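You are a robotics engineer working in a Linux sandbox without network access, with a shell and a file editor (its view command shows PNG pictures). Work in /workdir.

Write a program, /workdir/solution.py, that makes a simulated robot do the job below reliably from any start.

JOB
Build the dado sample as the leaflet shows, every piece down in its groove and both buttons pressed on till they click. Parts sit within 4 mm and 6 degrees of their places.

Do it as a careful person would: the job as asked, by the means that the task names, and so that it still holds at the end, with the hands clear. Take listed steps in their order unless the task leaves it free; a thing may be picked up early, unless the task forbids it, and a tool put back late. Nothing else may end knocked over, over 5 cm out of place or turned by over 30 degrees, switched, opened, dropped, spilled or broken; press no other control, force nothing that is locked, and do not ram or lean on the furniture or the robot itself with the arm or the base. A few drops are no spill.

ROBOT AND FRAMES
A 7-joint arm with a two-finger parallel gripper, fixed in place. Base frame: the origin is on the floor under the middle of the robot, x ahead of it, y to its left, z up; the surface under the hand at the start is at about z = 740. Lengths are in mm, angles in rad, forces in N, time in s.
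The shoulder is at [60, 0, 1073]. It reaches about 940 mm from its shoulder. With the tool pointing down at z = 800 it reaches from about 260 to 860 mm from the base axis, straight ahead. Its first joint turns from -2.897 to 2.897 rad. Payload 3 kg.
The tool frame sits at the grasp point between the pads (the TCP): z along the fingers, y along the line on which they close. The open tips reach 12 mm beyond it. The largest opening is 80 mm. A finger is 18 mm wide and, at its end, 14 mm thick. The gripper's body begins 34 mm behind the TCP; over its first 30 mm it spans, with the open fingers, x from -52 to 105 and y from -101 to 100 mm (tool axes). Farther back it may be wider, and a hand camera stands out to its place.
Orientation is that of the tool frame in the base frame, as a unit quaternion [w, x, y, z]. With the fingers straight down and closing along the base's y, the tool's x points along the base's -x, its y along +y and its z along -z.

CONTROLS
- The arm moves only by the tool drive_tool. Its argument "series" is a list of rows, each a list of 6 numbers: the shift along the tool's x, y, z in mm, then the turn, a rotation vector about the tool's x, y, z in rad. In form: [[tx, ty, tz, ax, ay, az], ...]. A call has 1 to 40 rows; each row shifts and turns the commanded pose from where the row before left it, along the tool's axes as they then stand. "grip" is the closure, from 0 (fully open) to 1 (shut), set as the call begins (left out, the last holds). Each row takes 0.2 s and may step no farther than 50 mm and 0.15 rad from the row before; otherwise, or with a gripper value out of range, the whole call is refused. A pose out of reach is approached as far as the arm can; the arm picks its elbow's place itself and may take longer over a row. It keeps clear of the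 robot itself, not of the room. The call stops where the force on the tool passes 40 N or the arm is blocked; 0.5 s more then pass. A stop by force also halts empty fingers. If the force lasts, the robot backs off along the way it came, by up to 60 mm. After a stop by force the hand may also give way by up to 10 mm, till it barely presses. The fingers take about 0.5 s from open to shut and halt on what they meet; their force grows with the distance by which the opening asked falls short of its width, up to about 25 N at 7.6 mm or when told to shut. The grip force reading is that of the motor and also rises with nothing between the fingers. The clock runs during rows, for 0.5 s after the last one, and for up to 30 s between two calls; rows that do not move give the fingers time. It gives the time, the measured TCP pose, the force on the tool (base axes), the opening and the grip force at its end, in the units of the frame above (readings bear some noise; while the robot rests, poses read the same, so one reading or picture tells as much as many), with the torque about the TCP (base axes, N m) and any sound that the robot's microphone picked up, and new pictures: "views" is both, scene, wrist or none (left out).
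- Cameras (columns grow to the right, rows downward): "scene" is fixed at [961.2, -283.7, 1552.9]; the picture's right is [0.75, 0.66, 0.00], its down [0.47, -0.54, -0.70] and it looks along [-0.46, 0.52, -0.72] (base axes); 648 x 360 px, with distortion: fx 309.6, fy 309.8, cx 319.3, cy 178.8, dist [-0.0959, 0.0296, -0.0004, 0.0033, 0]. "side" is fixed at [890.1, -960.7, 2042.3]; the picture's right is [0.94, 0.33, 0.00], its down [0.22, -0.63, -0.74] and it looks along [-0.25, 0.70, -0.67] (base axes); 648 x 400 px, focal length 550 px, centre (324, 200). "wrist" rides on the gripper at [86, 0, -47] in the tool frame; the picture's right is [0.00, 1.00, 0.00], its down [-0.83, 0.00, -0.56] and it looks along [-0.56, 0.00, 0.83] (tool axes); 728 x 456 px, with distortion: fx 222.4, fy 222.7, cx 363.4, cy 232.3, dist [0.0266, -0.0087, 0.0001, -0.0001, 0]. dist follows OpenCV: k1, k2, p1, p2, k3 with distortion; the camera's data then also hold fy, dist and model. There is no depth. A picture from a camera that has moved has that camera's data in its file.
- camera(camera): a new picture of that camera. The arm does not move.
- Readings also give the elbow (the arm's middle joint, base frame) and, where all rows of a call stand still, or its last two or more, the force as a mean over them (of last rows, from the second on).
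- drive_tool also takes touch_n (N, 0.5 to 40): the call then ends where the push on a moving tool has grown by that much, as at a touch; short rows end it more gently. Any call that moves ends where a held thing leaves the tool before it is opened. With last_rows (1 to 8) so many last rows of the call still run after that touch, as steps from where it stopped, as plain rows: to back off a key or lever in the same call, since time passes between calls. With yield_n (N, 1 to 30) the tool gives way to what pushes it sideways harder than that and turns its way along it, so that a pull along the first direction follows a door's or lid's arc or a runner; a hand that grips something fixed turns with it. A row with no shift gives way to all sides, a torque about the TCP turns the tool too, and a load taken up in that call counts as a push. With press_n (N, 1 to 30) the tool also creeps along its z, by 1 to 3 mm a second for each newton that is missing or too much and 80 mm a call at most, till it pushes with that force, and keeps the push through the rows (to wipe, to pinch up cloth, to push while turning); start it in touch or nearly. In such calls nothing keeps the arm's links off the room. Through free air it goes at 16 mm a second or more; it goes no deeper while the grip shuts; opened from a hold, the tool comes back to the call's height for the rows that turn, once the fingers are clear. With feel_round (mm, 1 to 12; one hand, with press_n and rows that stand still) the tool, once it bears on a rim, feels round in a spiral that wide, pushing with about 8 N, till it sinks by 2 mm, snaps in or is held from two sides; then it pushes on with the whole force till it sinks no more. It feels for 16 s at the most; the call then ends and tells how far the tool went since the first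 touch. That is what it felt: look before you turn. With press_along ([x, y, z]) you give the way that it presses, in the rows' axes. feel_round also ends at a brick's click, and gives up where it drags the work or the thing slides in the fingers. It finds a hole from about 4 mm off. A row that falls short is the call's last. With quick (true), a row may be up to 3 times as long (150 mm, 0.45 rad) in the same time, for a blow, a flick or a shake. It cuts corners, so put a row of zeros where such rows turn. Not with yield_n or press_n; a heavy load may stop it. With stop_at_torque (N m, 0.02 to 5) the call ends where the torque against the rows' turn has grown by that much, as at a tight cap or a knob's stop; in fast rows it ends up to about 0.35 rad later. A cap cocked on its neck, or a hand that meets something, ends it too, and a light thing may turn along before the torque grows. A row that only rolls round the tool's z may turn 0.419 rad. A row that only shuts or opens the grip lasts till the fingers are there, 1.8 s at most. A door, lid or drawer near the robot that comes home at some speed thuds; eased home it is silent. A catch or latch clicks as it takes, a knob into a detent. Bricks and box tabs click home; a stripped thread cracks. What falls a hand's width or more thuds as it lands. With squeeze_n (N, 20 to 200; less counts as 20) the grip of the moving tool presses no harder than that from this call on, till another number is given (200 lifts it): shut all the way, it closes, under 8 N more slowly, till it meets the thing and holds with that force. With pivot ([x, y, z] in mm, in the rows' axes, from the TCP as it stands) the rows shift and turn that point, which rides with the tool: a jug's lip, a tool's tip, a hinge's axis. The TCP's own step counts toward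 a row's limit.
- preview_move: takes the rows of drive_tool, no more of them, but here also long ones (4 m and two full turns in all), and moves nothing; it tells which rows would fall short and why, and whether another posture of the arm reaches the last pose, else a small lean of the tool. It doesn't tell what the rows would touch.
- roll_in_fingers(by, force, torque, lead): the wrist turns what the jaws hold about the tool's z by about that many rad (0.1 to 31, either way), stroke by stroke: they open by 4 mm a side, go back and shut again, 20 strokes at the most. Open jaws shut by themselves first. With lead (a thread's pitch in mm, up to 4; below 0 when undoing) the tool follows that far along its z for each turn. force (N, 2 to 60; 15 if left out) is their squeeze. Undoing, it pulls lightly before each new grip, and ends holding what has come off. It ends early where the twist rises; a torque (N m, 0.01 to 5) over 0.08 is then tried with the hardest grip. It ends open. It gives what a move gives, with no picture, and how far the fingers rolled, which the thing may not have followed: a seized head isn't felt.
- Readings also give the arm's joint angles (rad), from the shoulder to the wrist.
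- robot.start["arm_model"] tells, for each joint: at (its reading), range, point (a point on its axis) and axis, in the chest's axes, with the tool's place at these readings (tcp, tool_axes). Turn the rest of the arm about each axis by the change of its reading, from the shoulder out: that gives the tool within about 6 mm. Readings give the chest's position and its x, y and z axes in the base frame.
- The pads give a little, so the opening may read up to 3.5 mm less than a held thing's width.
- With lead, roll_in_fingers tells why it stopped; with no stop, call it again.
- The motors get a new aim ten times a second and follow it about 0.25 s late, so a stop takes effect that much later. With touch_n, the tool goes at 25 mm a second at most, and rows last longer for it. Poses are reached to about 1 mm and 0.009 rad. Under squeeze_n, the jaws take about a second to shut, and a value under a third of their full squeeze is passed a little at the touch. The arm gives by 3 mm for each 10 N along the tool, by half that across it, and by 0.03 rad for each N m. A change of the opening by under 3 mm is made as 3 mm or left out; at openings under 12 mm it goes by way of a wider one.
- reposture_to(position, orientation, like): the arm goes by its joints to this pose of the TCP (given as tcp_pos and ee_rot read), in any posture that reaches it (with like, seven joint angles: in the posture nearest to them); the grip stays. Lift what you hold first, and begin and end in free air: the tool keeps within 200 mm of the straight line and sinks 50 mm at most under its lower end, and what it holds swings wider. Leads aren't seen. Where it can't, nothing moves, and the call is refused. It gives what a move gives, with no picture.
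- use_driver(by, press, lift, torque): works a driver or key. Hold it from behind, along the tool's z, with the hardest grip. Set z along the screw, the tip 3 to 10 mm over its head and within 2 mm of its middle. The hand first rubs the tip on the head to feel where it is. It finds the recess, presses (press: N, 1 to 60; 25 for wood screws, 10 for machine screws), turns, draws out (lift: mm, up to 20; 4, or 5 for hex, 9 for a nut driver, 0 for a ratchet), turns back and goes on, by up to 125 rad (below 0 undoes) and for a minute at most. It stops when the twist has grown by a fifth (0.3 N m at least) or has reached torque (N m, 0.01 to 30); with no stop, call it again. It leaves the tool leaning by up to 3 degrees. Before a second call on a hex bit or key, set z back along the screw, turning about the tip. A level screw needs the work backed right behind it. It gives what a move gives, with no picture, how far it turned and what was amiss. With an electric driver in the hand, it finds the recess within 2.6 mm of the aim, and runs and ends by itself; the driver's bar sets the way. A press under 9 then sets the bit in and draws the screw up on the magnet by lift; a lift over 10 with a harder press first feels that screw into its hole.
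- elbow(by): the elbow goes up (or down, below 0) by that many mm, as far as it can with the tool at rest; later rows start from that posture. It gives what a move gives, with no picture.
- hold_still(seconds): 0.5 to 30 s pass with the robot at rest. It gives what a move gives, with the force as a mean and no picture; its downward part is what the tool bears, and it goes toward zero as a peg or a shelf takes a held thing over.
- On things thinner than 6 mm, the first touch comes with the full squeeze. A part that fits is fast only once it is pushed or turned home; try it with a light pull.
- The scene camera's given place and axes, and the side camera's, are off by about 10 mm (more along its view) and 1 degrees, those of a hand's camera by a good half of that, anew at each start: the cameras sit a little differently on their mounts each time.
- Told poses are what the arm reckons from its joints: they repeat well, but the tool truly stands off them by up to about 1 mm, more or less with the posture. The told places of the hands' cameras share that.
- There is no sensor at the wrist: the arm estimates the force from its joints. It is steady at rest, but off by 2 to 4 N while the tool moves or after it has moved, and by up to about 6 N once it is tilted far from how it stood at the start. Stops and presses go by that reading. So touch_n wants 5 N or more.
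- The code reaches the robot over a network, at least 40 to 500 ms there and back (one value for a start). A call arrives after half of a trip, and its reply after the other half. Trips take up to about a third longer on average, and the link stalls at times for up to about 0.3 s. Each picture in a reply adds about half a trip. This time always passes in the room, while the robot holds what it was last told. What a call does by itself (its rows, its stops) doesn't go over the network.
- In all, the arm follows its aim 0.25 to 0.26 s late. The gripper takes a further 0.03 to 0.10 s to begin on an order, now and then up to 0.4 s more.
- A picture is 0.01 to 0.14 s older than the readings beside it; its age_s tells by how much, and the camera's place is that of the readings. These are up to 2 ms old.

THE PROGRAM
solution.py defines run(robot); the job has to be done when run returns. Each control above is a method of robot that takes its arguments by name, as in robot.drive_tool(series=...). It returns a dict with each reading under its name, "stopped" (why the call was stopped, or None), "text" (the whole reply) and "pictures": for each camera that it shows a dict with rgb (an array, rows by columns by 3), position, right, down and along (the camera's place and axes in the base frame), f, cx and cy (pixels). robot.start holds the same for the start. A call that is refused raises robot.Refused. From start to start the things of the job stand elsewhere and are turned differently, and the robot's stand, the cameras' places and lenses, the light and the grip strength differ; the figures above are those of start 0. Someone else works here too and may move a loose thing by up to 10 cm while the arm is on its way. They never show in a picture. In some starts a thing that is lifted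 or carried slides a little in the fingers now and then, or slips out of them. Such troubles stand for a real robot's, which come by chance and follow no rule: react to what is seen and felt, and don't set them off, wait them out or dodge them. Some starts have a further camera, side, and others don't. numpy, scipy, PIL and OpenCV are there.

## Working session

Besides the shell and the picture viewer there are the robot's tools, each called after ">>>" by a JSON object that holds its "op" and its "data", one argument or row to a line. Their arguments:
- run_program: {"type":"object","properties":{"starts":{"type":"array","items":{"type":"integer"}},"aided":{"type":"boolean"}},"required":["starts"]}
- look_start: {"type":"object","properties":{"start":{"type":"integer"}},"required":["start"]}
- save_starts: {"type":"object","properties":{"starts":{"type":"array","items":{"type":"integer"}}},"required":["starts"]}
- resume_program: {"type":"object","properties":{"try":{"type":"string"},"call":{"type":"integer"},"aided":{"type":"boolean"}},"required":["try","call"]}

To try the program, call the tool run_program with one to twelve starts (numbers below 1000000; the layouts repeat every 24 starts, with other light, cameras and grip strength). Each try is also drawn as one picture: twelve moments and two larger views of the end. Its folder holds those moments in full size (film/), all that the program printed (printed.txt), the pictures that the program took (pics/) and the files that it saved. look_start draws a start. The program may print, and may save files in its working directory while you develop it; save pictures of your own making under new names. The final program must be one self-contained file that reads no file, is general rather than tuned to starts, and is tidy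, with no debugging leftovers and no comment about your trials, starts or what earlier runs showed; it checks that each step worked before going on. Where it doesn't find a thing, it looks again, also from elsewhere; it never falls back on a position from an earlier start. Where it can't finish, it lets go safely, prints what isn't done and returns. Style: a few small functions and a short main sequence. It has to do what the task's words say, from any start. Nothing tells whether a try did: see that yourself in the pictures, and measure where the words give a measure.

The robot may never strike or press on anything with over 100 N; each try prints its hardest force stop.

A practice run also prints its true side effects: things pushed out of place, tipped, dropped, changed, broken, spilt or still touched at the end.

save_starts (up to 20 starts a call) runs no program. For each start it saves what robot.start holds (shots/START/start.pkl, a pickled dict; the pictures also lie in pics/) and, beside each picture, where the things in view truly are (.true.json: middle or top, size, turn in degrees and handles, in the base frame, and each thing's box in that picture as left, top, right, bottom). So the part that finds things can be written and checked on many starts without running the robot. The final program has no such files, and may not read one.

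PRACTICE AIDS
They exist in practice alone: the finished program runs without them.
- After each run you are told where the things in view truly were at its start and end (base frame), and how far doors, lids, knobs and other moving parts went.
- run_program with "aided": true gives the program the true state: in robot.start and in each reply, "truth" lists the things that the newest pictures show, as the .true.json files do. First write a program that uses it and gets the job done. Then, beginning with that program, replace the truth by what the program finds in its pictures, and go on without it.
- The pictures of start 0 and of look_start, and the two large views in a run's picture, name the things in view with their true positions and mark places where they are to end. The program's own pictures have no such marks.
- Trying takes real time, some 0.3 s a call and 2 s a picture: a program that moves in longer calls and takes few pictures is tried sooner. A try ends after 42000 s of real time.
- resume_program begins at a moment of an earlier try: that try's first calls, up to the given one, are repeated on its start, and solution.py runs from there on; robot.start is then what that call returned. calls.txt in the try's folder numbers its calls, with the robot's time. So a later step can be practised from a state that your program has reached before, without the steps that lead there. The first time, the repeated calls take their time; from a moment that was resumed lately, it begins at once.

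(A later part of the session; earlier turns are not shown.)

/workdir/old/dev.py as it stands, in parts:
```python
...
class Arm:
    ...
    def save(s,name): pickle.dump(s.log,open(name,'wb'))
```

>>> {"op": "run_program", "data": {
  "starts": [103,104,105,106,107,108,109,110,111,112,113,114]
}}

```text
start 103: the program ran to its end; ended at 1782 s after 1060 calls; force stops 0; side effects: none; picture: runs/050_start103/film.png
truly, at the start (base frame, mm): beadboard middle [145.0, 590.0, 813.0], turned -45.0 degrees; beadboard middle [188.0, 633.0, 813.0], turned -45.0 degrees; beadboard middle [230.0, 675.0, 813.0], turned -45.0 degrees; beadboard middle [272.0, 718.0, 813.0], turned -45.0 degrees; fluted post middle [98.0, 571.0, 841.0], turned 99.0 degrees; plinth block middle [41.0, 711.0, 783.0], turned -23.0 degrees; beadboard middle [520.0, 216.0, 813.0], turned -45.0 degrees; beadboard middle [562.0, 258.0, 813.0], turned -45.0 degrees; beadboard middle [605.0, 300.0, 813.0], turned -45.0 degrees; beadboard middle [647.0, 343.0, 813.0], turned -45.0 degrees; fluted post middle [648.0, 410.0, 841.0], turned -54.0 degrees; plinth block middle [481.0, 134.0, 771.0], turned -61.0 degrees; skirting board middle [409.0, 479.0, 776.0], turned -45.0 degrees; shoe moulding middle [378.0, 448.0, 761.0], turned -45.0 degrees; grooved top rail middle [366.0, 399.0, 766.0], turned 134.0 degrees; chair rail middle [302.0, 373.0, 761.0], turned -45.0 degrees
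truly, at the end (base frame, mm): beadboard middle [435.0, 583.0, 831.0], turned -45.0 degrees; beadboard middle [410.0, 608.0, 831.0], turned -45.0 degrees; beadboard middle [537.0, 482.0, 831.0], turned -44.0 degrees; beadboard middle [385.0, 634.0, 831.0], turned -45.0 degrees; fluted post middle [364.0, 655.0, 849.0], turned -45.0 degrees; plinth block middle [344.0, 636.0, 803.0], turned -45.0 degrees; beadboard middle [511.0, 507.0, 831.0], turned -45.0 degrees; beadboard middle [486.0, 533.0, 831.0], turned -46.0 degrees; beadboard middle [563.0, 455.0, 831.0], turned -45.0 degrees; beadboard middle [461.0, 558.0, 831.0], turned -46.0 degrees; fluted post middle [584.0, 434.0, 849.0], turned 135.0 degrees; plinth block middle [565.0, 415.0, 803.0], turned 135.0 degrees; skirting board middle [462.0, 533.0, 796.0], turned -45.0 degrees; shoe moulding middle [451.0, 520.0, 786.0], turned -45.0 degrees; grooved top rail middle [474.0, 545.0, 896.0], turned 135.0 degrees; chair rail middle [471.0, 541.0, 919.0], turned -45.0 degrees
Trying again: stopped in row 8: the held thing left the tool; the commanded pose is now the measured one
The sample is built and both buttons have clicked.

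start 104: the program ran to its end; ended at 3104 s after 1679 calls; force stops 0; side effects: none; picture: runs/050_start104/film.png
truly, at the start (base frame, mm): beadboard middle [428.0, 378.0, 813.0], turned -45.0 degrees; beadboard middle [470.0, 421.0, 813.0], turned -45.0 degrees; beadboard middle [513.0, 463.0, 813.0], turned -45.0 degrees; beadboard middle [555.0, 505.0, 813.0], turned -45.0 degrees; fluted post middle [344.0, 486.0, 841.0], turned 46.0 degrees; plinth block middle [396.0, 327.0, 783.0], turned 87.0 degrees; beadboard middle [803.0, 3.0, 813.0], turned -45.0 degrees; beadboard middle [845.0, 46.0, 813.0], turned -45.0 degrees; beadboard middle [887.0, 88.0, 813.0], turned -45.0 degrees; beadboard middle [930.0, 131.0, 813.0], turned -45.0 degrees; fluted post middle [959.0, -37.0, 841.0], turned 161.0 degrees; plinth block middle [762.0, 71.0, 783.0], turned -106.0 degrees; skirting board middle [692.0, 267.0, 776.0], turned -45.0 degrees; shoe moulding middle [660.0, 236.0, 761.0], turned -45.0 degrees; grooved top rail middle [627.0, 202.0, 766.0], turned -45.0 degrees; chair rail middle [614.0, 128.0, 761.0], turned 134.0 degrees
truly, at the end (base frame, mm): beadboard middle [819.0, 270.0, 831.0], turned -45.0 degrees; beadboard middle [692.0, 396.0, 831.0], turned -45.0 degrees; beadboard middle [717.0, 371.0, 831.0], turned -45.0 degrees; beadboard middle [667.0, 422.0, 831.0], turned -45.0 degrees; fluted post middle [646.0, 443.0, 849.0], turned -45.0 degrees; plinth block middle [627.0, 423.0, 803.0], turned 135.0 degrees; beadboard middle [794.0, 295.0, 831.0], turned -45.0 degrees; beadboard middle [845.0, 243.0, 831.0], turned -45.0 degrees; beadboard middle [768.0, 321.0, 831.0], turned -45.0 degrees; beadboard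 middle [743.0, 346.0, 831.0], turned -45.0 degrees; fluted post middle [867.0, 222.0, 849.0], turned 135.0 degrees; plinth block middle [848.0, 203.0, 803.0], turned -45.0 degrees; skirting board middle [745.0, 320.0, 796.0], turned -45.0 degrees; shoe moulding middle [734.0, 308.0, 786.0], turned -45.0 degrees; grooved top rail middle [756.0, 333.0, 896.0], turned 135.0 degrees; chair rail middle [753.0, 329.0, 919.0], turned -45.0 degrees
Trying again: the fingers don't get round the shoe moulding
Trying again: the fingers don't get round the shoe moulding
Trying again: the fingers don't get round the shoe moulding
Trying again: the beadboard doesn't come up
Trying again: the beadboard doesn't get down to its rest
Trying again: the beadboard doesn't come up
Trying again: the top rail has slid too far in the fingers
The sample is built and both buttons have clicked.

start 105: the program ran to its end; ended at 1659 s after 997 calls; force stops 0; side effects: none; picture: runs/050_start105/film.png
truly, at the start (base frame, mm): beadboard middle [449.0, -286.0, 813.0], turned -135.0 degrees; beadboard middle [491.0, -329.0, 813.0], turned -135.0 degrees; beadboard middle [534.0, -371.0, 813.0], turned -135.0 degrees; beadboard middle [576.0, -414.0, 813.0], turned -135.0 degrees; fluted post middle [706.0, -274.0, 829.0], turned 65.0 degrees; plinth block middle [685.0, -216.0, 755.0], turned -140.0 degrees; beadboard middle [74.0, -661.0, 813.0], turned -135.0 degrees; beadboard middle [117.0, -704.0, 813.0], turned -135.0 degrees; beadboard middle [159.0, -746.0, 813.0], turned -135.0 degrees; beadboard middle [202.0, -788.0, 813.0], turned -135.0 degrees; fluted post middle [55.0, -543.0, 829.0], turned -45.0 degrees; plinth block middle [373.0, -800.0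, 755.0], turned -22.0 degrees; skirting board middle [338.0, -550.0, 776.0], turned -135.0 degrees; shoe moulding middle [307.0, -519.0, 761.0], turned -135.0 degrees; grooved top rail middle [273.0, -485.0, 766.0], turned -135.0 degrees; chair rail middle [231.0, -443.0, 761.0], turned -135.0 degrees
truly, at the end (base frame, mm): beadboard middle [442.0, -577.0, 831.0], turned -135.0 degrees; beadboard middle [467.0, -551.0, 831.0], turned -135.0 degrees; beadboard middle [314.0, -704.0, 831.0], turned -135.0 degrees; beadboard middle [492.0, -526.0, 831.0], turned -135.0 degrees; fluted post middle [513.0, -505.0, 849.0], turned 45.0 degrees; plinth block middle [274.0, -706.0, 803.0], turned -135.0 degrees; beadboard middle [366.0, -652.0, 831.0], turned -135.0 degrees; beadboard middle [391.0, -627.0, 831.0], turned -135.0 degrees; beadboard middle [341.0, -678.0, 831.0], turned -136.0 degrees; beadboard middle [417.0, -602.0, 831.0], turned -135.0 degrees; fluted post middle [293.0, -725.0, 849.0], turned 46.0 degrees; plinth block middle [494.0, -486.0, 803.0], turned 45.0 degrees; skirting board middle [392.0, -604.0, 796.0], turned -135.0 degrees; shoe moulding middle [379.0, -592.0, 786.0], turned -135.0 degrees; grooved top rail middle [403.0, -615.0, 896.0], turned 45.0 degrees; chair rail middle [400.0, -612.0, 919.0], turned -135.0 degrees
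The sample is built and both buttons have clicked.

start 106: the program ran to its end; ended at 1893 s after 1130 calls; force stops 0; side effects: none; picture: runs/050_start106/film.png
truly, at the start (base frame, mm): beadboard middle [145.0, 520.0, 813.0], turned -45.0 degrees; beadboard middle [188.0, 562.0, 813.0], turned -45.0 degrees; beadboard middle [230.0, 605.0, 813.0], turned -45.0 degrees; beadboard middle [272.0, 647.0, 813.0], turned -45.0 degrees; fluted post middle [168.0, 759.0, 841.0], turned 6.0 degrees; plinth block middle [54.0, 725.0, 748.0], turned 61.0 degrees; beadboard middle [520.0, 145.0, 813.0], turned -45.0 degrees; beadboard middle [562.0, 187.0, 813.0], turned -45.0 degrees; beadboard middle [605.0, 230.0, 813.0], turned -45.0 degrees; beadboard middle [647.0, 272.0, 813.0], turned -45.0 degrees; fluted post middle [576.0, 53.0, 841.0], turned -76.0 degrees; plinth block middle [724.0, 375.0, 748.0], turned 95.0 degrees; skirting board middle [409.0, 409.0, 776.0], turned -45.0 degrees; shoe moulding middle [378.0, 378.0, 761.0], turned -45.0 degrees; grooved top rail middle [344.0, 344.0, 766.0], turned -45.0 degrees; chair rail middle [235.0, 324.0, 758.0], turned -51.0 degrees
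truly, at the end (base frame, mm): beadboard middle [436.0, 512.0, 831.0], turned -45.0 degrees; beadboard middle [411.0, 537.0, 831.0], turned -45.0 degrees; beadboard middle [563.0, 384.0, 831.0], turned -45.0 degrees; beadboard middle [385.0, 563.0, 831.0], turned -46.0 degrees; fluted post middle [364.0, 584.0, 849.0], turned -45.0 degrees; plinth block middle [565.0, 344.0, 803.0], turned -45.0 degrees; beadboard middle [512.0, 436.0, 831.0], turned -45.0 degrees; beadboard middle [486.0, 461.0, 831.0], turned -45.0 degrees; beadboard middle [537.0, 410.0, 831.0], turned -46.0 degrees; beadboard middle [461.0, 487.0, 831.0], turned -45.0 degrees; fluted post middle [584.0, 363.0, 849.0], turned 136.0 degrees; plinth block middle [345.0, 565.0, 803.0], turned 135.0 degrees; skirting board middle [463.0, 462.0, 796.0], turned -45.0 degrees; shoe moulding middle [451.0, 450.0, 786.0], turned -45.0 degrees; grooved top rail middle [474.0, 474.0, 896.0], turned -45.0 degrees; chair rail middle [471.0, 470.0, 919.0], turned -45.0 degrees
Trying again: the shoe moulding doesn't come up
Trying again: the held thing left the tool; the commanded pose is now the measured one
Trying again: the beadboard doesn't come up
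The sample is built and both buttons have clicked.

start 107: the program ran to its end; ended at 2059 s after 1234 calls; force stops 0; side effects: none; picture: runs/050_start107/film.png
truly, at the start (base frame, mm): beadboard middle [286.0, 378.0, 813.0], turned -45.0 degrees; beadboard middle [329.0, 421.0, 813.0], turned -45.0 degrees; beadboard middle [371.0, 463.0, 813.0], turned -45.0 degrees; beadboard middle [414.0, 506.0, 813.0], turned -45.0 degrees; fluted post middle [103.0, 581.0, 758.0], turned -43.0 degrees; plinth block middle [163.0, 422.0, 783.0], turned -139.0 degrees; beadboard middle [661.0, 4.0, 813.0], turned -45.0 degrees; beadboard middle [704.0, 46.0, 813.0], turned -45.0 degrees; beadboard middle [746.0, 88.0, 813.0], turned -45.0 degrees; beadboard middle [788.0, 131.0, 813.0], turned -45.0 degrees; fluted post middle [963.0, 51.0, 829.0], turned 7.0 degrees; plinth block middle [759.0, 324.0, 771.0], turned 81.0 degrees; skirting board middle [550.0, 267.0, 776.0], turned -45.0 degrees; shoe moulding middle [519.0, 236.0, 761.0], turned -45.0 degrees; grooved top rail middle [485.0, 202.0, 766.0], turned -45.0 degrees; chair rail middle [391.0, 186.0, 761.0], turned 131.0 degrees
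truly, at the end (base frame, mm): beadboard middle [601.0, 346.0, 831.0], turned -45.0 degrees; beadboard middle [551.0, 396.0, 831.0], turned -45.0 degrees; beadboard middle [704.0, 244.0, 831.0], turned -45.0 degrees; beadboard middle [526.0, 422.0, 831.0], turned -45.0 degrees; fluted post middle [505.0, 443.0, 849.0], turned 135.0 degrees; plinth block middle [706.0, 203.0, 803.0], turned 135.0 degrees; beadboard middle [626.0, 321.0, 831.0], turned -45.0 degrees; beadboard middle [677.0, 271.0, 831.0], turned -44.0 degrees; beadboard middle [576.0, 371.0, 831.0], turned -45.0 degrees; beadboard middle [652.0, 296.0, 831.0], turned -45.0 degrees; fluted post middle [725.0, 222.0, 849.0], turned -46.0 degrees; plinth block middle [486.0, 424.0, 803.0], turned 135.0 degrees; skirting board middle [604.0, 320.0, 796.0], turned -45.0 degrees; shoe moulding middle [592.0, 308.0, 786.0], turned -45.0 degrees; grooved top rail middle [614.0, 333.0, 896.0], turned 135.0 degrees; chair rail middle [612.0, 329.0, 919.0], turned -45.0 degrees
The sample is built and both buttons have clicked.

start 108: the program ran to its end; ended at 1688 s after 1110 calls; force stops 0; side effects: none; picture: runs/050_start108/film.png
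truly, at the start (base frame, mm): beadboard middle [357.0, 378.0, 813.0], turned -45.0 degrees; beadboard middle [400.0, 421.0, 813.0], turned -45.0 degrees; beadboard middle [442.0, 463.0, 813.0], turned -45.0 degrees; beadboard middle [484.0, 505.0, 813.0], turned -45.0 degrees; fluted post middle [199.0, 606.0, 755.0], turned 62.0 degrees; plinth block middle [415.0, 559.0, 783.0], turned 127.0 degrees; beadboard middle [732.0, 3.0, 813.0], turned -45.0 degrees; beadboard middle [774.0, 46.0, 813.0], turned -45.0 degrees; beadboard middle [817.0, 88.0, 813.0], turned -45.0 degrees; beadboard middle [859.0, 131.0, 813.0], turned -45.0 degrees; fluted post middle [899.0, 72.0, 841.0], turned -35.0 degrees; plinth block middle [753.0, 107.0, 783.0], turned -26.0 degrees; skirting board middle [621.0, 267.0, 776.0], turned -45.0 degrees; shoe moulding middle [590.0, 236.0, 761.0], turned -45.0 degrees; grooved top rail middle [556.0, 202.0, 766.0], turned -45.0 degrees; chair rail middle [514.0, 160.0, 761.0], turned -45.0 degrees
truly, at the end (base frame, mm): beadboard middle [647.0, 371.0, 831.0], turned -45.0 degrees; beadboard middle [621.0, 396.0, 831.0], turned -45.0 degrees; beadboard middle [775.0, 243.0, 831.0], turned -45.0 degrees; beadboard middle [596.0, 422.0, 831.0], turned -45.0 degrees; fluted post middle [576.0, 443.0, 849.0], turned -45.0 degrees; plinth block middle [556.0, 423.0, 803.0], turned 135.0 degrees; beadboard middle [723.0, 296.0, 831.0], turned -45.0 degrees; beadboard middle [697.0, 321.0, 831.0], turned -45.0 degrees; beadboard middle [749.0, 269.0, 831.0], turned -45.0 degrees; beadboard middle [672.0, 346.0, 831.0], turned -45.0 degrees; fluted post middle [796.0, 222.0, 849.0], turned -45.0 degrees; plinth block middle [777.0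, 203.0, 803.0], turned -45.0 degrees; skirting board middle [674.0, 321.0, 796.0], turned -45.0 degrees; shoe moulding middle [663.0, 308.0, 786.0], turned -45.0 degrees; grooved top rail middle [685.0, 333.0, 896.0], turned -45.0 degrees; chair rail middle [682.0, 329.0, 919.0], turned -45.0 degrees
The sample is built and both buttons have clicked.

start 109: the program ran to its end; ended at 1951 s after 1180 calls; force stops 0; side effects: none; picture: runs/050_start109/film.png
truly, at the start (base frame, mm): beadboard middle [286.0, 378.0, 813.0], turned -45.0 degrees; beadboard middle [329.0, 421.0, 813.0], turned -45.0 degrees; beadboard middle [371.0, 463.0, 813.0], turned -45.0 degrees; beadboard middle [414.0, 505.0, 813.0], turned -45.0 degrees; fluted post middle [194.0, 502.0, 841.0], turned 178.0 degrees; plinth block middle [296.0, 324.0, 783.0], turned -145.0 degrees; beadboard middle [661.0, 3.0, 813.0], turned -45.0 degrees; beadboard middle [704.0, 46.0, 813.0], turned -45.0 degrees; beadboard middle [746.0, 88.0, 813.0], turned -45.0 degrees; beadboard middle [788.0, 131.0, 813.0], turned -45.0 degrees; fluted post middle [892.0, 145.0, 841.0], turned 89.0 degrees; plinth block middle [944.0, 26.0, 771.0], turned -79.0 degrees; skirting board middle [550.0, 267.0, 776.0], turned -45.0 degrees; shoe moulding middle [519.0, 236.0, 761.0], turned -45.0 degrees; grooved top rail middle [485.0, 202.0, 766.0], turned -45.0 degrees; chair rail middle [427.0, 128.0, 755.0], turned -45.0 degrees
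truly, at the end (base frame, mm): beadboard middle [653.0, 295.0, 831.0], turned -45.0 degrees; beadboard middle [552.0, 396.0, 831.0], turned -45.0 degrees; beadboard middle [679.0, 269.0, 831.0], turned -44.0 degrees; beadboard middle [526.0, 422.0, 831.0], turned -44.0 degrees; fluted post middle [505.0, 443.0, 849.0], turned 135.0 degrees; plinth block middle [486.0, 423.0, 803.0], turned 136.0 degrees; beadboard middle [628.0, 320.0, 831.0], turned -45.0 degrees; beadboard middle [705.0, 244.0, 831.0], turned -45.0 degrees; beadboard middle [577.0, 370.0, 831.0], turned -45.0 degrees; beadboard middle [602.0, 345.0, 831.0], turned -45.0 degrees; fluted post middle [726.0, 222.0, 849.0], turned 135.0 degrees; plinth block middle [706.0, 203.0, 803.0], turned -45.0 degrees; skirting board middle [605.0, 320.0, 796.0], turned -45.0 degrees; shoe moulding middle [593.0, 308.0, 786.0], turned -45.0 degrees; grooved top rail middle [616.0, 333.0, 896.0], turned -45.0 degrees; chair rail middle [612.0, 329.0, 919.0], turned -45.0 degrees
The sample is built and both buttons have clicked.

start 110: the program ran to its end; ended at 1771 s after 1123 calls; force stops 0; side effects: none; picture: runs/050_start110/film.png
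truly, at the start (base frame, mm): beadboard middle [322.0, 343.0, 813.0], turned -45.0 degrees; beadboard middle [364.0, 385.0, 813.0], turned -45.0 degrees; beadboard middle [407.0, 428.0, 813.0], turned -45.0 degrees; beadboard middle [449.0, 470.0, 813.0], turned -45.0 degrees; fluted post middle [252.0, 662.0, 755.0], turned -120.0 degrees; plinth block middle [484.0, 535.0, 783.0], turned -92.0 degrees; beadboard middle [697.0, -32.0, 813.0], turned -45.0 degrees; beadboard middle [739.0, 11.0, 813.0], turned -45.0 degrees; beadboard middle [781.0, 53.0, 813.0], turned -45.0 degrees; beadboard middle [824.0, 95.0, 813.0], turned -45.0 degrees; fluted post middle [853.0, -144.0, 829.0], turned 94.0 degrees; plinth block middle [851.0, 40.0, 783.0], turned 148.0 degrees; skirting board middle [585.0, 232.0, 776.0], turned -45.0 degrees; shoe moulding middle [554.0, 201.0, 761.0], turned -45.0 degrees; grooved top rail middle [520.0, 167.0, 766.0], turned -45.0 degrees; chair rail middle [498.0, 60.0, 759.0], turned 130.0 degrees
truly, at the end (base frame, mm): beadboard middle [611.0, 336.0, 831.0], turned -45.0 degrees; beadboard middle [586.0, 361.0, 831.0], turned -45.0 degrees; beadboard middle [714.0, 234.0, 831.0], turned -45.0 degrees; beadboard middle [561.0, 387.0, 831.0], turned -45.0 degrees; fluted post middle [540.0, 407.0, 849.0], turned 135.0 degrees; plinth block middle [521.0, 388.0, 803.0], turned 135.0 degrees; beadboard middle [688.0, 260.0, 831.0], turned -45.0 degrees; beadboard middle [662.0, 285.0, 831.0], turned -45.0 degrees; beadboard middle [740.0, 208.0, 831.0], turned -45.0 degrees; beadboard middle [637.0, 311.0, 831.0], turned -45.0 degrees; fluted post middle [761.0, 187.0, 849.0], turned -45.0 degrees; plinth block middle [742.0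, 167.0, 803.0], turned -45.0 degrees; skirting board middle [640.0, 285.0, 796.0], turned -45.0 degrees; shoe moulding middle [628.0, 273.0, 786.0], turned -45.0 degrees; grooved top rail middle [651.0, 296.0, 896.0], turned -45.0 degrees; chair rail middle [648.0, 293.0, 919.0], turned -45.0 degrees
The sample is built and both buttons have clicked.

start 111: the program ran to its end; ended at 1749 s after 1011 calls; force stops 0; side effects: none; picture: runs/050_start111/film.png
truly, at the start (base frame, mm): beadboard middle [286.0, 520.0, 813.0], turned -45.0 degrees; beadboard middle [329.0, 562.0, 813.0], turned -45.0 degrees; beadboard middle [371.0, 604.0, 813.0], turned -45.0 degrees; beadboard middle [414.0, 647.0, 813.0], turned -45.0 degrees; fluted post middle [213.0, 701.0, 829.0], turned -108.0 degrees; plinth block middle [497.0, 660.0, 783.0], turned 170.0 degrees; beadboard middle [661.0, 145.0, 813.0], turned -45.0 degrees; beadboard middle [704.0, 187.0, 813.0], turned -45.0 degrees; beadboard middle [746.0, 230.0, 813.0], turned -45.0 degrees; beadboard middle [788.0, 272.0, 813.0], turned -45.0 degrees; fluted post middle [891.0, 100.0, 829.0], turned 33.0 degrees; plinth block middle [941.0, 163.0, 771.0], turned -4.0 degrees; skirting board middle [550.0, 409.0, 776.0], turned -45.0 degrees; shoe moulding middle [519.0, 377.0, 761.0], turned -45.0 degrees; grooved top rail middle [485.0, 344.0, 766.0], turned -45.0 degrees; chair rail middle [443.0, 302.0, 761.0], turned -45.0 degrees
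truly, at the end (base frame, mm): beadboard middle [576.0, 513.0, 831.0], turned -45.0 degrees; beadboard middle [551.0, 538.0, 831.0], turned -45.0 degrees; beadboard middle [652.0, 437.0, 831.0], turned -45.0 degrees; beadboard middle [526.0, 563.0, 831.0], turned -45.0 degrees; fluted post middle [505.0, 584.0, 849.0], turned 135.0 degrees; plinth block middle [486.0, 564.0, 803.0], turned 135.0 degrees; beadboard middle [678.0, 410.0, 831.0], turned -45.0 degrees; beadboard middle [627.0, 463.0, 831.0], turned -45.0 degrees; beadboard middle [704.0, 384.0, 831.0], turned -45.0 degrees; beadboard middle [601.0, 488.0, 831.0], turned -45.0 degrees; fluted post middle [726.0, 364.0, 849.0], turned -45.0 degrees; plinth block middle [706.0, 344.0, 803.0], turned 135.0 degrees; skirting board middle [604.0, 462.0, 796.0], turned -45.0 degrees; shoe moulding middle [593.0, 450.0, 786.0], turned -45.0 degrees; grooved top rail middle [614.0, 474.0, 896.0], turned 135.0 degrees; chair rail middle [612.0, 470.0, 919.0], turned -45.0 degrees
The sample is built and both buttons have clicked.

start 112: the program ran to its end; ended at 1619 s after 980 calls; force stops 0; side effects: none; picture: runs/050_start112/film.png
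truly, at the start (base frame, mm): beadboard middle [216.0, 449.0, 813.0], turned -45.0 degrees; beadboard middle [258.0, 491.0, 813.0], turned -45.0 degrees; beadboard middle [301.0, 534.0, 813.0], turned -45.0 degrees; beadboard middle [343.0, 576.0, 813.0], turned -45.0 degrees; fluted post middle [307.0, 716.0, 841.0], turned 53.0 degrees; plinth block middle [141.0, 490.0, 783.0], turned 90.0 degrees; beadboard middle [590.0, 74.0, 813.0], turned -45.0 degrees; beadboard middle [633.0, 117.0, 813.0], turned -45.0 degrees; beadboard middle [675.0, 159.0, 813.0], turned -45.0 degrees; beadboard middle [718.0, 202.0, 813.0], turned -45.0 degrees; fluted post middle [873.0, 323.0, 758.0], turned -41.0 degrees; plinth block middle [764.0, 121.0, 783.0], turned -91.0 degrees; skirting board middle [479.0, 338.0, 776.0], turned -45.0 degrees; shoe moulding middle [448.0, 307.0, 761.0], turned -45.0 degrees; grooved top rail middle [414.0, 273.0, 766.0], turned -45.0 degrees; chair rail middle [373.0, 231.0, 761.0], turned -45.0 degrees
truly, at the end (base frame, mm): beadboard middle [505.0, 442.0, 831.0], turned -45.0 degrees; beadboard middle [480.0, 468.0, 831.0], turned -45.0 degrees; beadboard middle [606.0, 341.0, 831.0], turned -45.0 degrees; beadboard middle [455.0, 493.0, 831.0], turned -45.0 degrees; fluted post middle [434.0, 514.0, 849.0], turned -45.0 degrees; plinth block middle [415.0, 495.0, 803.0], turned 136.0 degrees; beadboard middle [580.0, 367.0, 831.0], turned -45.0 degrees; beadboard middle [556.0, 392.0, 831.0], turned -45.0 degrees; beadboard middle [633.0, 314.0, 831.0], turned -45.0 degrees; beadboard middle [530.0, 417.0, 831.0], turned -45.0 degrees; fluted post middle [655.0, 293.0, 849.0], turned 135.0 degrees; plinth block middle [636.0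, 274.0, 803.0], turned 135.0 degrees; skirting board middle [533.0, 391.0, 796.0], turned -45.0 degrees; shoe moulding middle [521.0, 379.0, 786.0], turned -45.0 degrees; grooved top rail middle [544.0, 404.0, 896.0], turned -45.0 degrees; chair rail middle [540.0, 400.0, 919.0], turned -45.0 degrees
The sample is built and both buttons have clicked.

start 113: the program ran to its end; ended at 1951 s after 1137 calls; force stops 0; side effects: none; picture: runs/050_start113/film.png
truly, at the start (base frame, mm): beadboard middle [570.0, 115.0, 813.0], turned -90.0 degrees; beadboard middle [630.0, 115.0, 813.0], turned -90.0 degrees; beadboard middle [690.0, 115.0, 813.0], turned -90.0 degrees; beadboard middle [750.0, 115.0, 813.0], turned -90.0 degrees; fluted post middle [642.0, 248.0, 841.0], turned 37.0 degrees; plinth block middle [787.0, 265.0, 783.0], turned -103.0 degrees; beadboard middle [570.0, -415.0, 813.0], turned -90.0 degrees; beadboard middle [630.0, -415.0, 813.0], turned -90.0 degrees; beadboard middle [690.0, -415.0, 813.0], turned -90.0 degrees; beadboard middle [750.0, -415.0, 813.0], turned -90.0 degrees; fluted post middle [563.0, -702.0, 758.0], turned 18.0 degrees; plinth block middle [523.0, -526.0, 783.0], turned 139.0 degrees; skirting board middle [678.0, -150.0, 776.0], turned -90.0 degrees; shoe moulding middle [634.0, -150.0, 761.0], turned -90.0 degrees; grooved top rail middle [586.0, -150.0, 766.0], turned -90.0 degrees; chair rail middle [527.0, -150.0, 761.0], turned -90.0 degrees
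truly, at the end (base frame, mm): beadboard middle [770.0, -95.0, 831.0], turned -90.0 degrees; beadboard middle [770.0, -59.0, 831.0], turned -90.0 degrees; beadboard middle [770.0, -201.0, 831.0], turned -90.0 degrees; beadboard middle [770.0, -23.0, 831.0], turned -90.0 degrees; fluted post middle [770.0, 6.0, 849.0], turned 90.0 degrees; plinth block middle [743.0, 5.0, 803.0], turned -90.0 degrees; beadboard middle [770.0, -239.0, 831.0], turned -90.0 degrees; beadboard middle [770.0, -166.0, 831.0], turned -90.0 degrees; beadboard middle [770.0, -277.0, 831.0], turned -90.0 degrees; beadboard middle [770.0, -130.0, 831.0], turned -90.0 degrees; fluted post middle [770.0, -306.0, 849.0], turned 90.0 degrees; plinth block middle [743.0, -306.0, 803.0], turned 89.0 degrees; skirting board middle [754.0, -150.0, 796.0], turned -90.0 degrees; shoe moulding middle [737.0, -150.0, 786.0], turned -90.0 degrees; grooved top rail middle [770.0, -149.0, 896.0], turned -90.0 degrees; chair rail middle [765.0, -150.0, 919.0], turned -90.0 degrees
The sample is built and both buttons have clicked.

start 114: the program ran to its end; ended at 1894 s after 1282 calls; force stops 0; side effects: none; picture: runs/050_start114/film.png
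truly, at the start (base frame, mm): beadboard middle [286.0, 520.0, 813.0], turned -45.0 degrees; beadboard middle [329.0, 562.0, 813.0], turned -45.0 degrees; beadboard middle [371.0, 605.0, 813.0], turned -45.0 degrees; beadboard middle [414.0, 647.0, 813.0], turned -45.0 degrees; fluted post middle [194.0, 698.0, 829.0], turned 164.0 degrees; plinth block middle [290.0, 718.0, 783.0], turned 19.0 degrees; beadboard middle [661.0, 145.0, 813.0], turned -45.0 degrees; beadboard middle [704.0, 187.0, 813.0], turned -45.0 degrees; beadboard middle [746.0, 230.0, 813.0], turned -45.0 degrees; beadboard middle [788.0, 272.0, 813.0], turned -45.0 degrees; fluted post middle [818.0, 91.0, 841.0], turned -133.0 degrees; plinth block middle [670.0, 264.0, 783.0], turned -25.0 degrees; skirting board middle [550.0, 409.0, 776.0], turned -45.0 degrees; shoe moulding middle [519.0, 378.0, 761.0], turned -45.0 degrees; grooved top rail middle [485.0, 344.0, 766.0], turned -45.0 degrees; chair rail middle [443.0, 302.0, 761.0], turned -45.0 degrees
truly, at the end (base frame, mm): beadboard middle [577.0, 512.0, 831.0], turned -45.0 degrees; beadboard middle [552.0, 538.0, 831.0], turned -44.0 degrees; beadboard middle [705.0, 385.0, 831.0], turned -45.0 degrees; beadboard middle [526.0, 563.0, 831.0], turned -45.0 degrees; fluted post middle [505.0, 584.0, 849.0], turned -45.0 degrees; plinth block middle [486.0, 565.0, 803.0], turned 135.0 degrees; beadboard middle [627.0, 462.0, 831.0], turned -45.0 degrees; beadboard middle [678.0, 411.0, 831.0], turned -44.0 degrees; beadboard middle [652.0, 437.0, 831.0], turned -46.0 degrees; beadboard middle [602.0, 487.0, 831.0], turned -45.0 degrees; fluted post middle [726.0, 364.0, 849.0], turned -45.0 degrees; plinth block middle [706.0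, 344.0, 803.0], turned 135.0 degrees; skirting board middle [605.0, 462.0, 796.0], turned -45.0 degrees; shoe moulding middle [593.0, 451.0, 788.0], turned -45.0 degrees; grooved top rail middle [616.0, 474.0, 896.0], turned -45.0 degrees; chair rail middle [613.0, 470.0, 919.0], turned -45.0 degrees
Trying again: the skirting board doesn't come up
Trying again: the held thing left the tool; the commanded pose is now the measured one
Trying again: the beadboard doesn't come up
Trying again: the beadboard doesn't come up
The sample is built and both buttons have clicked.
```

```bash
cd /workdir; cmp final_v2.py solution.py && echo same; ls runs/050_start114/pics | grep wrist.png | sed 's/_wrist.png//' | sort -n | head -50 | tr '\n' ' '; ls runs/050_start114/film; cat > t108.py <<'E'
import sys
from PIL import Image,ImageDraw
run,w,c=sys.argv[1],int(sys.argv[2]),int(sys.argv[3]);ns=sys.argv[4:];h=w*456//728;M=Image.new('RGB',(c*w,(len(ns)+c-1)//c*h))
for i,n in enumerate(ns):
    im=Image.open(f'runs/{run}/pics/{n}_wrist.png').convert('RGB').resize((w,h));ImageDraw.Draw(im).text((4,4),n,fill='red');M.paste(im,(i%c*w,i//c*h))
M.save('v/z.png')
E
python t108.py 050_start114 364 5 $(ls runs/050_start114/pics | grep wrist.png | sed 's/_wrist.png//' | sort -n | sed -n 9,33p)
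```

```text
same
000 008 013 019 030 039 046 052 061 075 084 094 101 118 124 129 138 144 150 158 163 169 175 179 185 191 196 202 214 222 230 238 259 264 269 276 281 286 292 296 302 307 313 319 334 348 362 373 384 389 00_0s.png
01_44s.png
02_123s.png
03_199s.png
04_304s.png
05_480s.png
06_657s.png
07_853s.png
08_1051s.png
09_1294s.png
10_1594s.png
11_1894s.png
```

View /workdir/v/z.png

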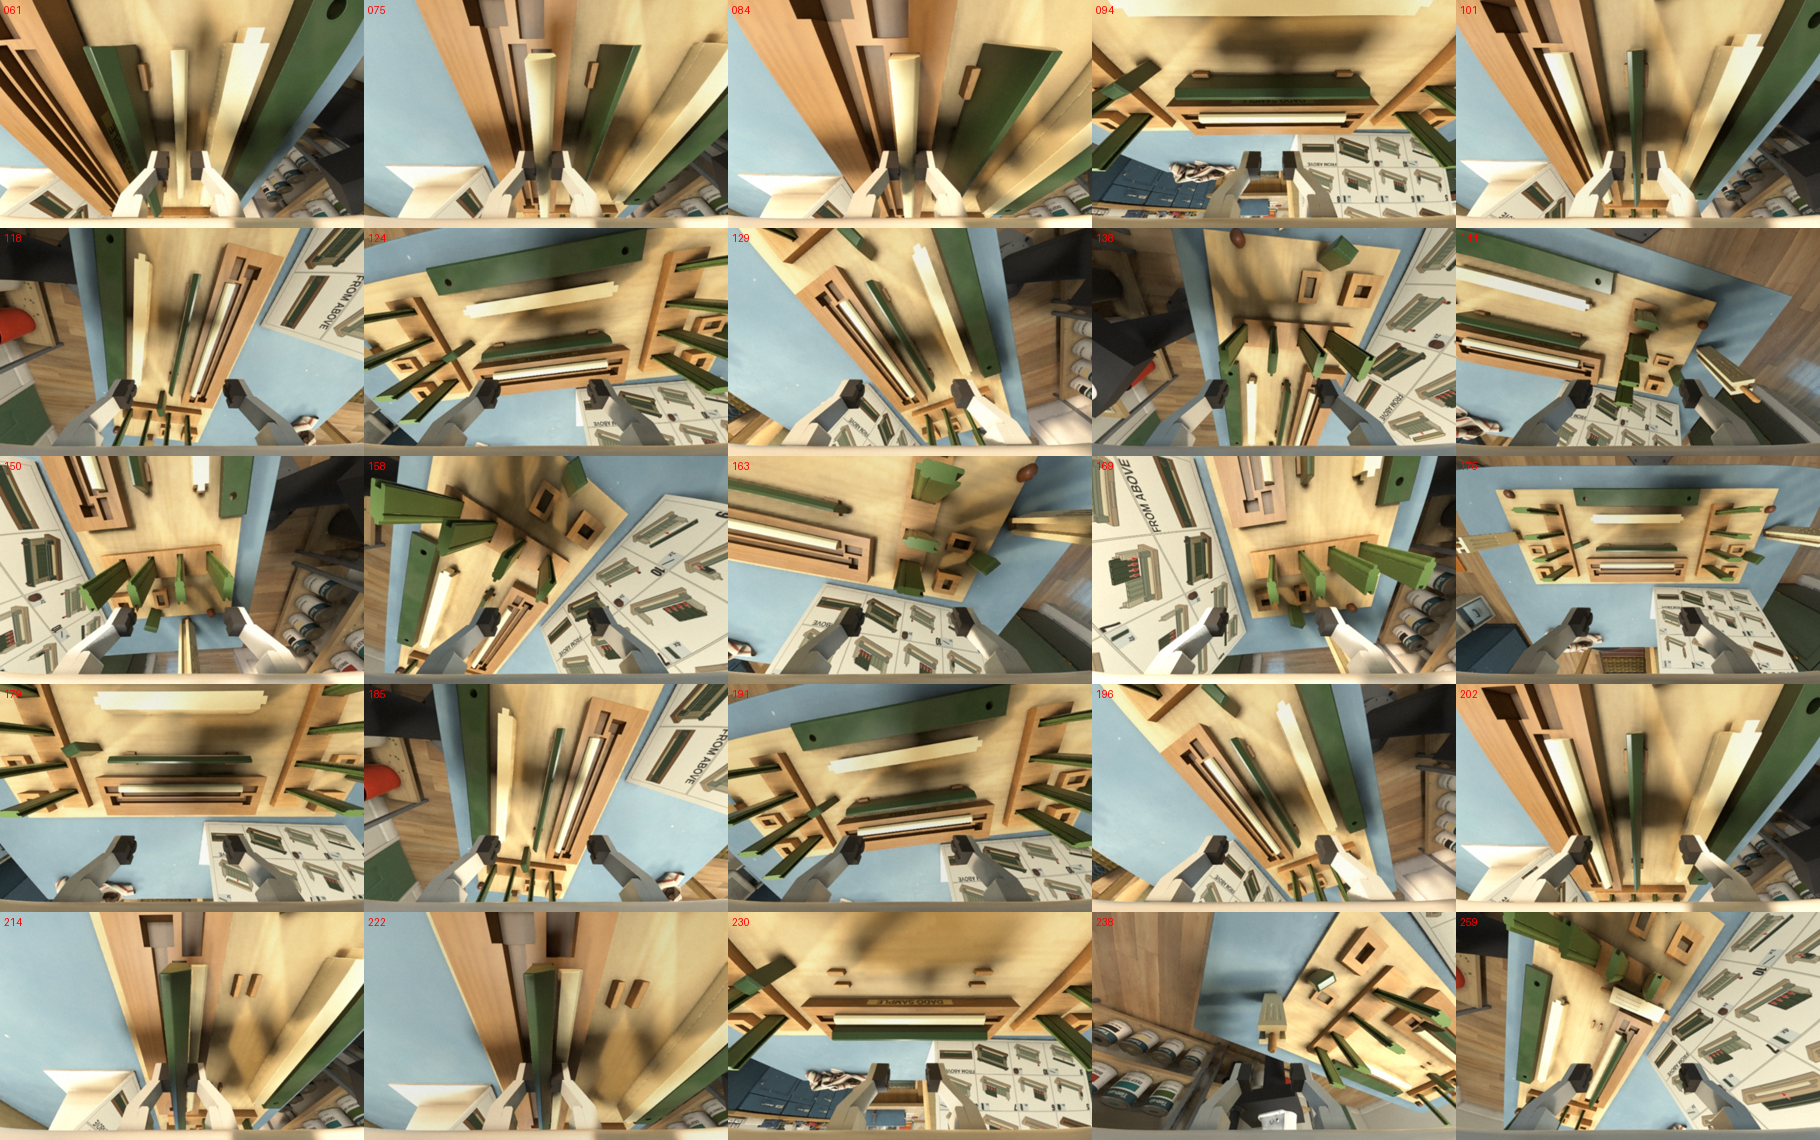

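```bash
cd /workdir; cmp final_v2.py solution.py && echo same; cat t108.py; cat t107.py; ls runs/050_start114/pics | tail -40; cat runs/050_start114/printed.txt | tail -60
```

```text
same
import sys
from PIL import Image,ImageDraw
run,w,c=sys.argv[1],int(sys.argv[2]),int(sys.argv[3]);ns=sys.argv[4:];h=w*456//728;M=Image.new('RGB',(c*w,(len(ns)+c-1)//c*h))
for i,n in enumerate(ns):
    im=Image.open(f'runs/{run}/pics/{n}_wrist.png').convert('RGB').resize((w,h));ImageDraw.Draw(im).text((4,4),n,fill='red');M.paste(im,(i%c*w,i//c*h))
M.save('v/z.png')
import glob
from PIL import Image,ImageDraw
M=Image.new('RGB',(6*300,2*420))
for i,s in enumerate(range(91,103)):
    im=Image.open(sorted(glob.glob(f'runs/047_start{s}/film/11_*'))[0]).convert('RGB')
    if not i: print(im.size)
    w,h=im.size;im=im.crop((int(w*.39),int(h*.16),int(w*.59),int(h*.66))).resize((300,420),Image.LANCZOS);ImageDraw.Draw(im).text((4,4),str(s),fill='red');M.paste(im,(i%6*300,i//6*420))
M.save('v/ends2.png')
850_wrist.json
850_wrist.png
854_wrist.json
854_wrist.png
870_wrist.json
870_wrist.png
875_wrist.json
875_wrist.png
880_wrist.json
880_wrist.png
885_wrist.json
885_wrist.png
889_wrist.json
889_wrist.png
895_wrist.json
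895_wrist.png
900_wrist.json
900_wrist.png
905_wrist.json
905_wrist.png
910_wrist.json
910_wrist.png
921_wrist.json
921_wrist.png
927_wrist.json
927_wrist.png
944_wrist.json
944_wrist.png
951_wrist.json
951_wrist.png
961_wrist.json
961_wrist.png
977_wrist.json
977_wrist.png
983_wrist.json
983_wrist.png
989_wrist.json
989_wrist.png
993_wrist.json
993_wrist.png
Trying again: the skirting board doesn't come up
Trying again: the held thing left the tool; the commanded pose is now the measured one
Trying again: the beadboard doesn't come up
Trying again: the beadboard doesn't come up
The sample is built and both buttons have clicked.
```

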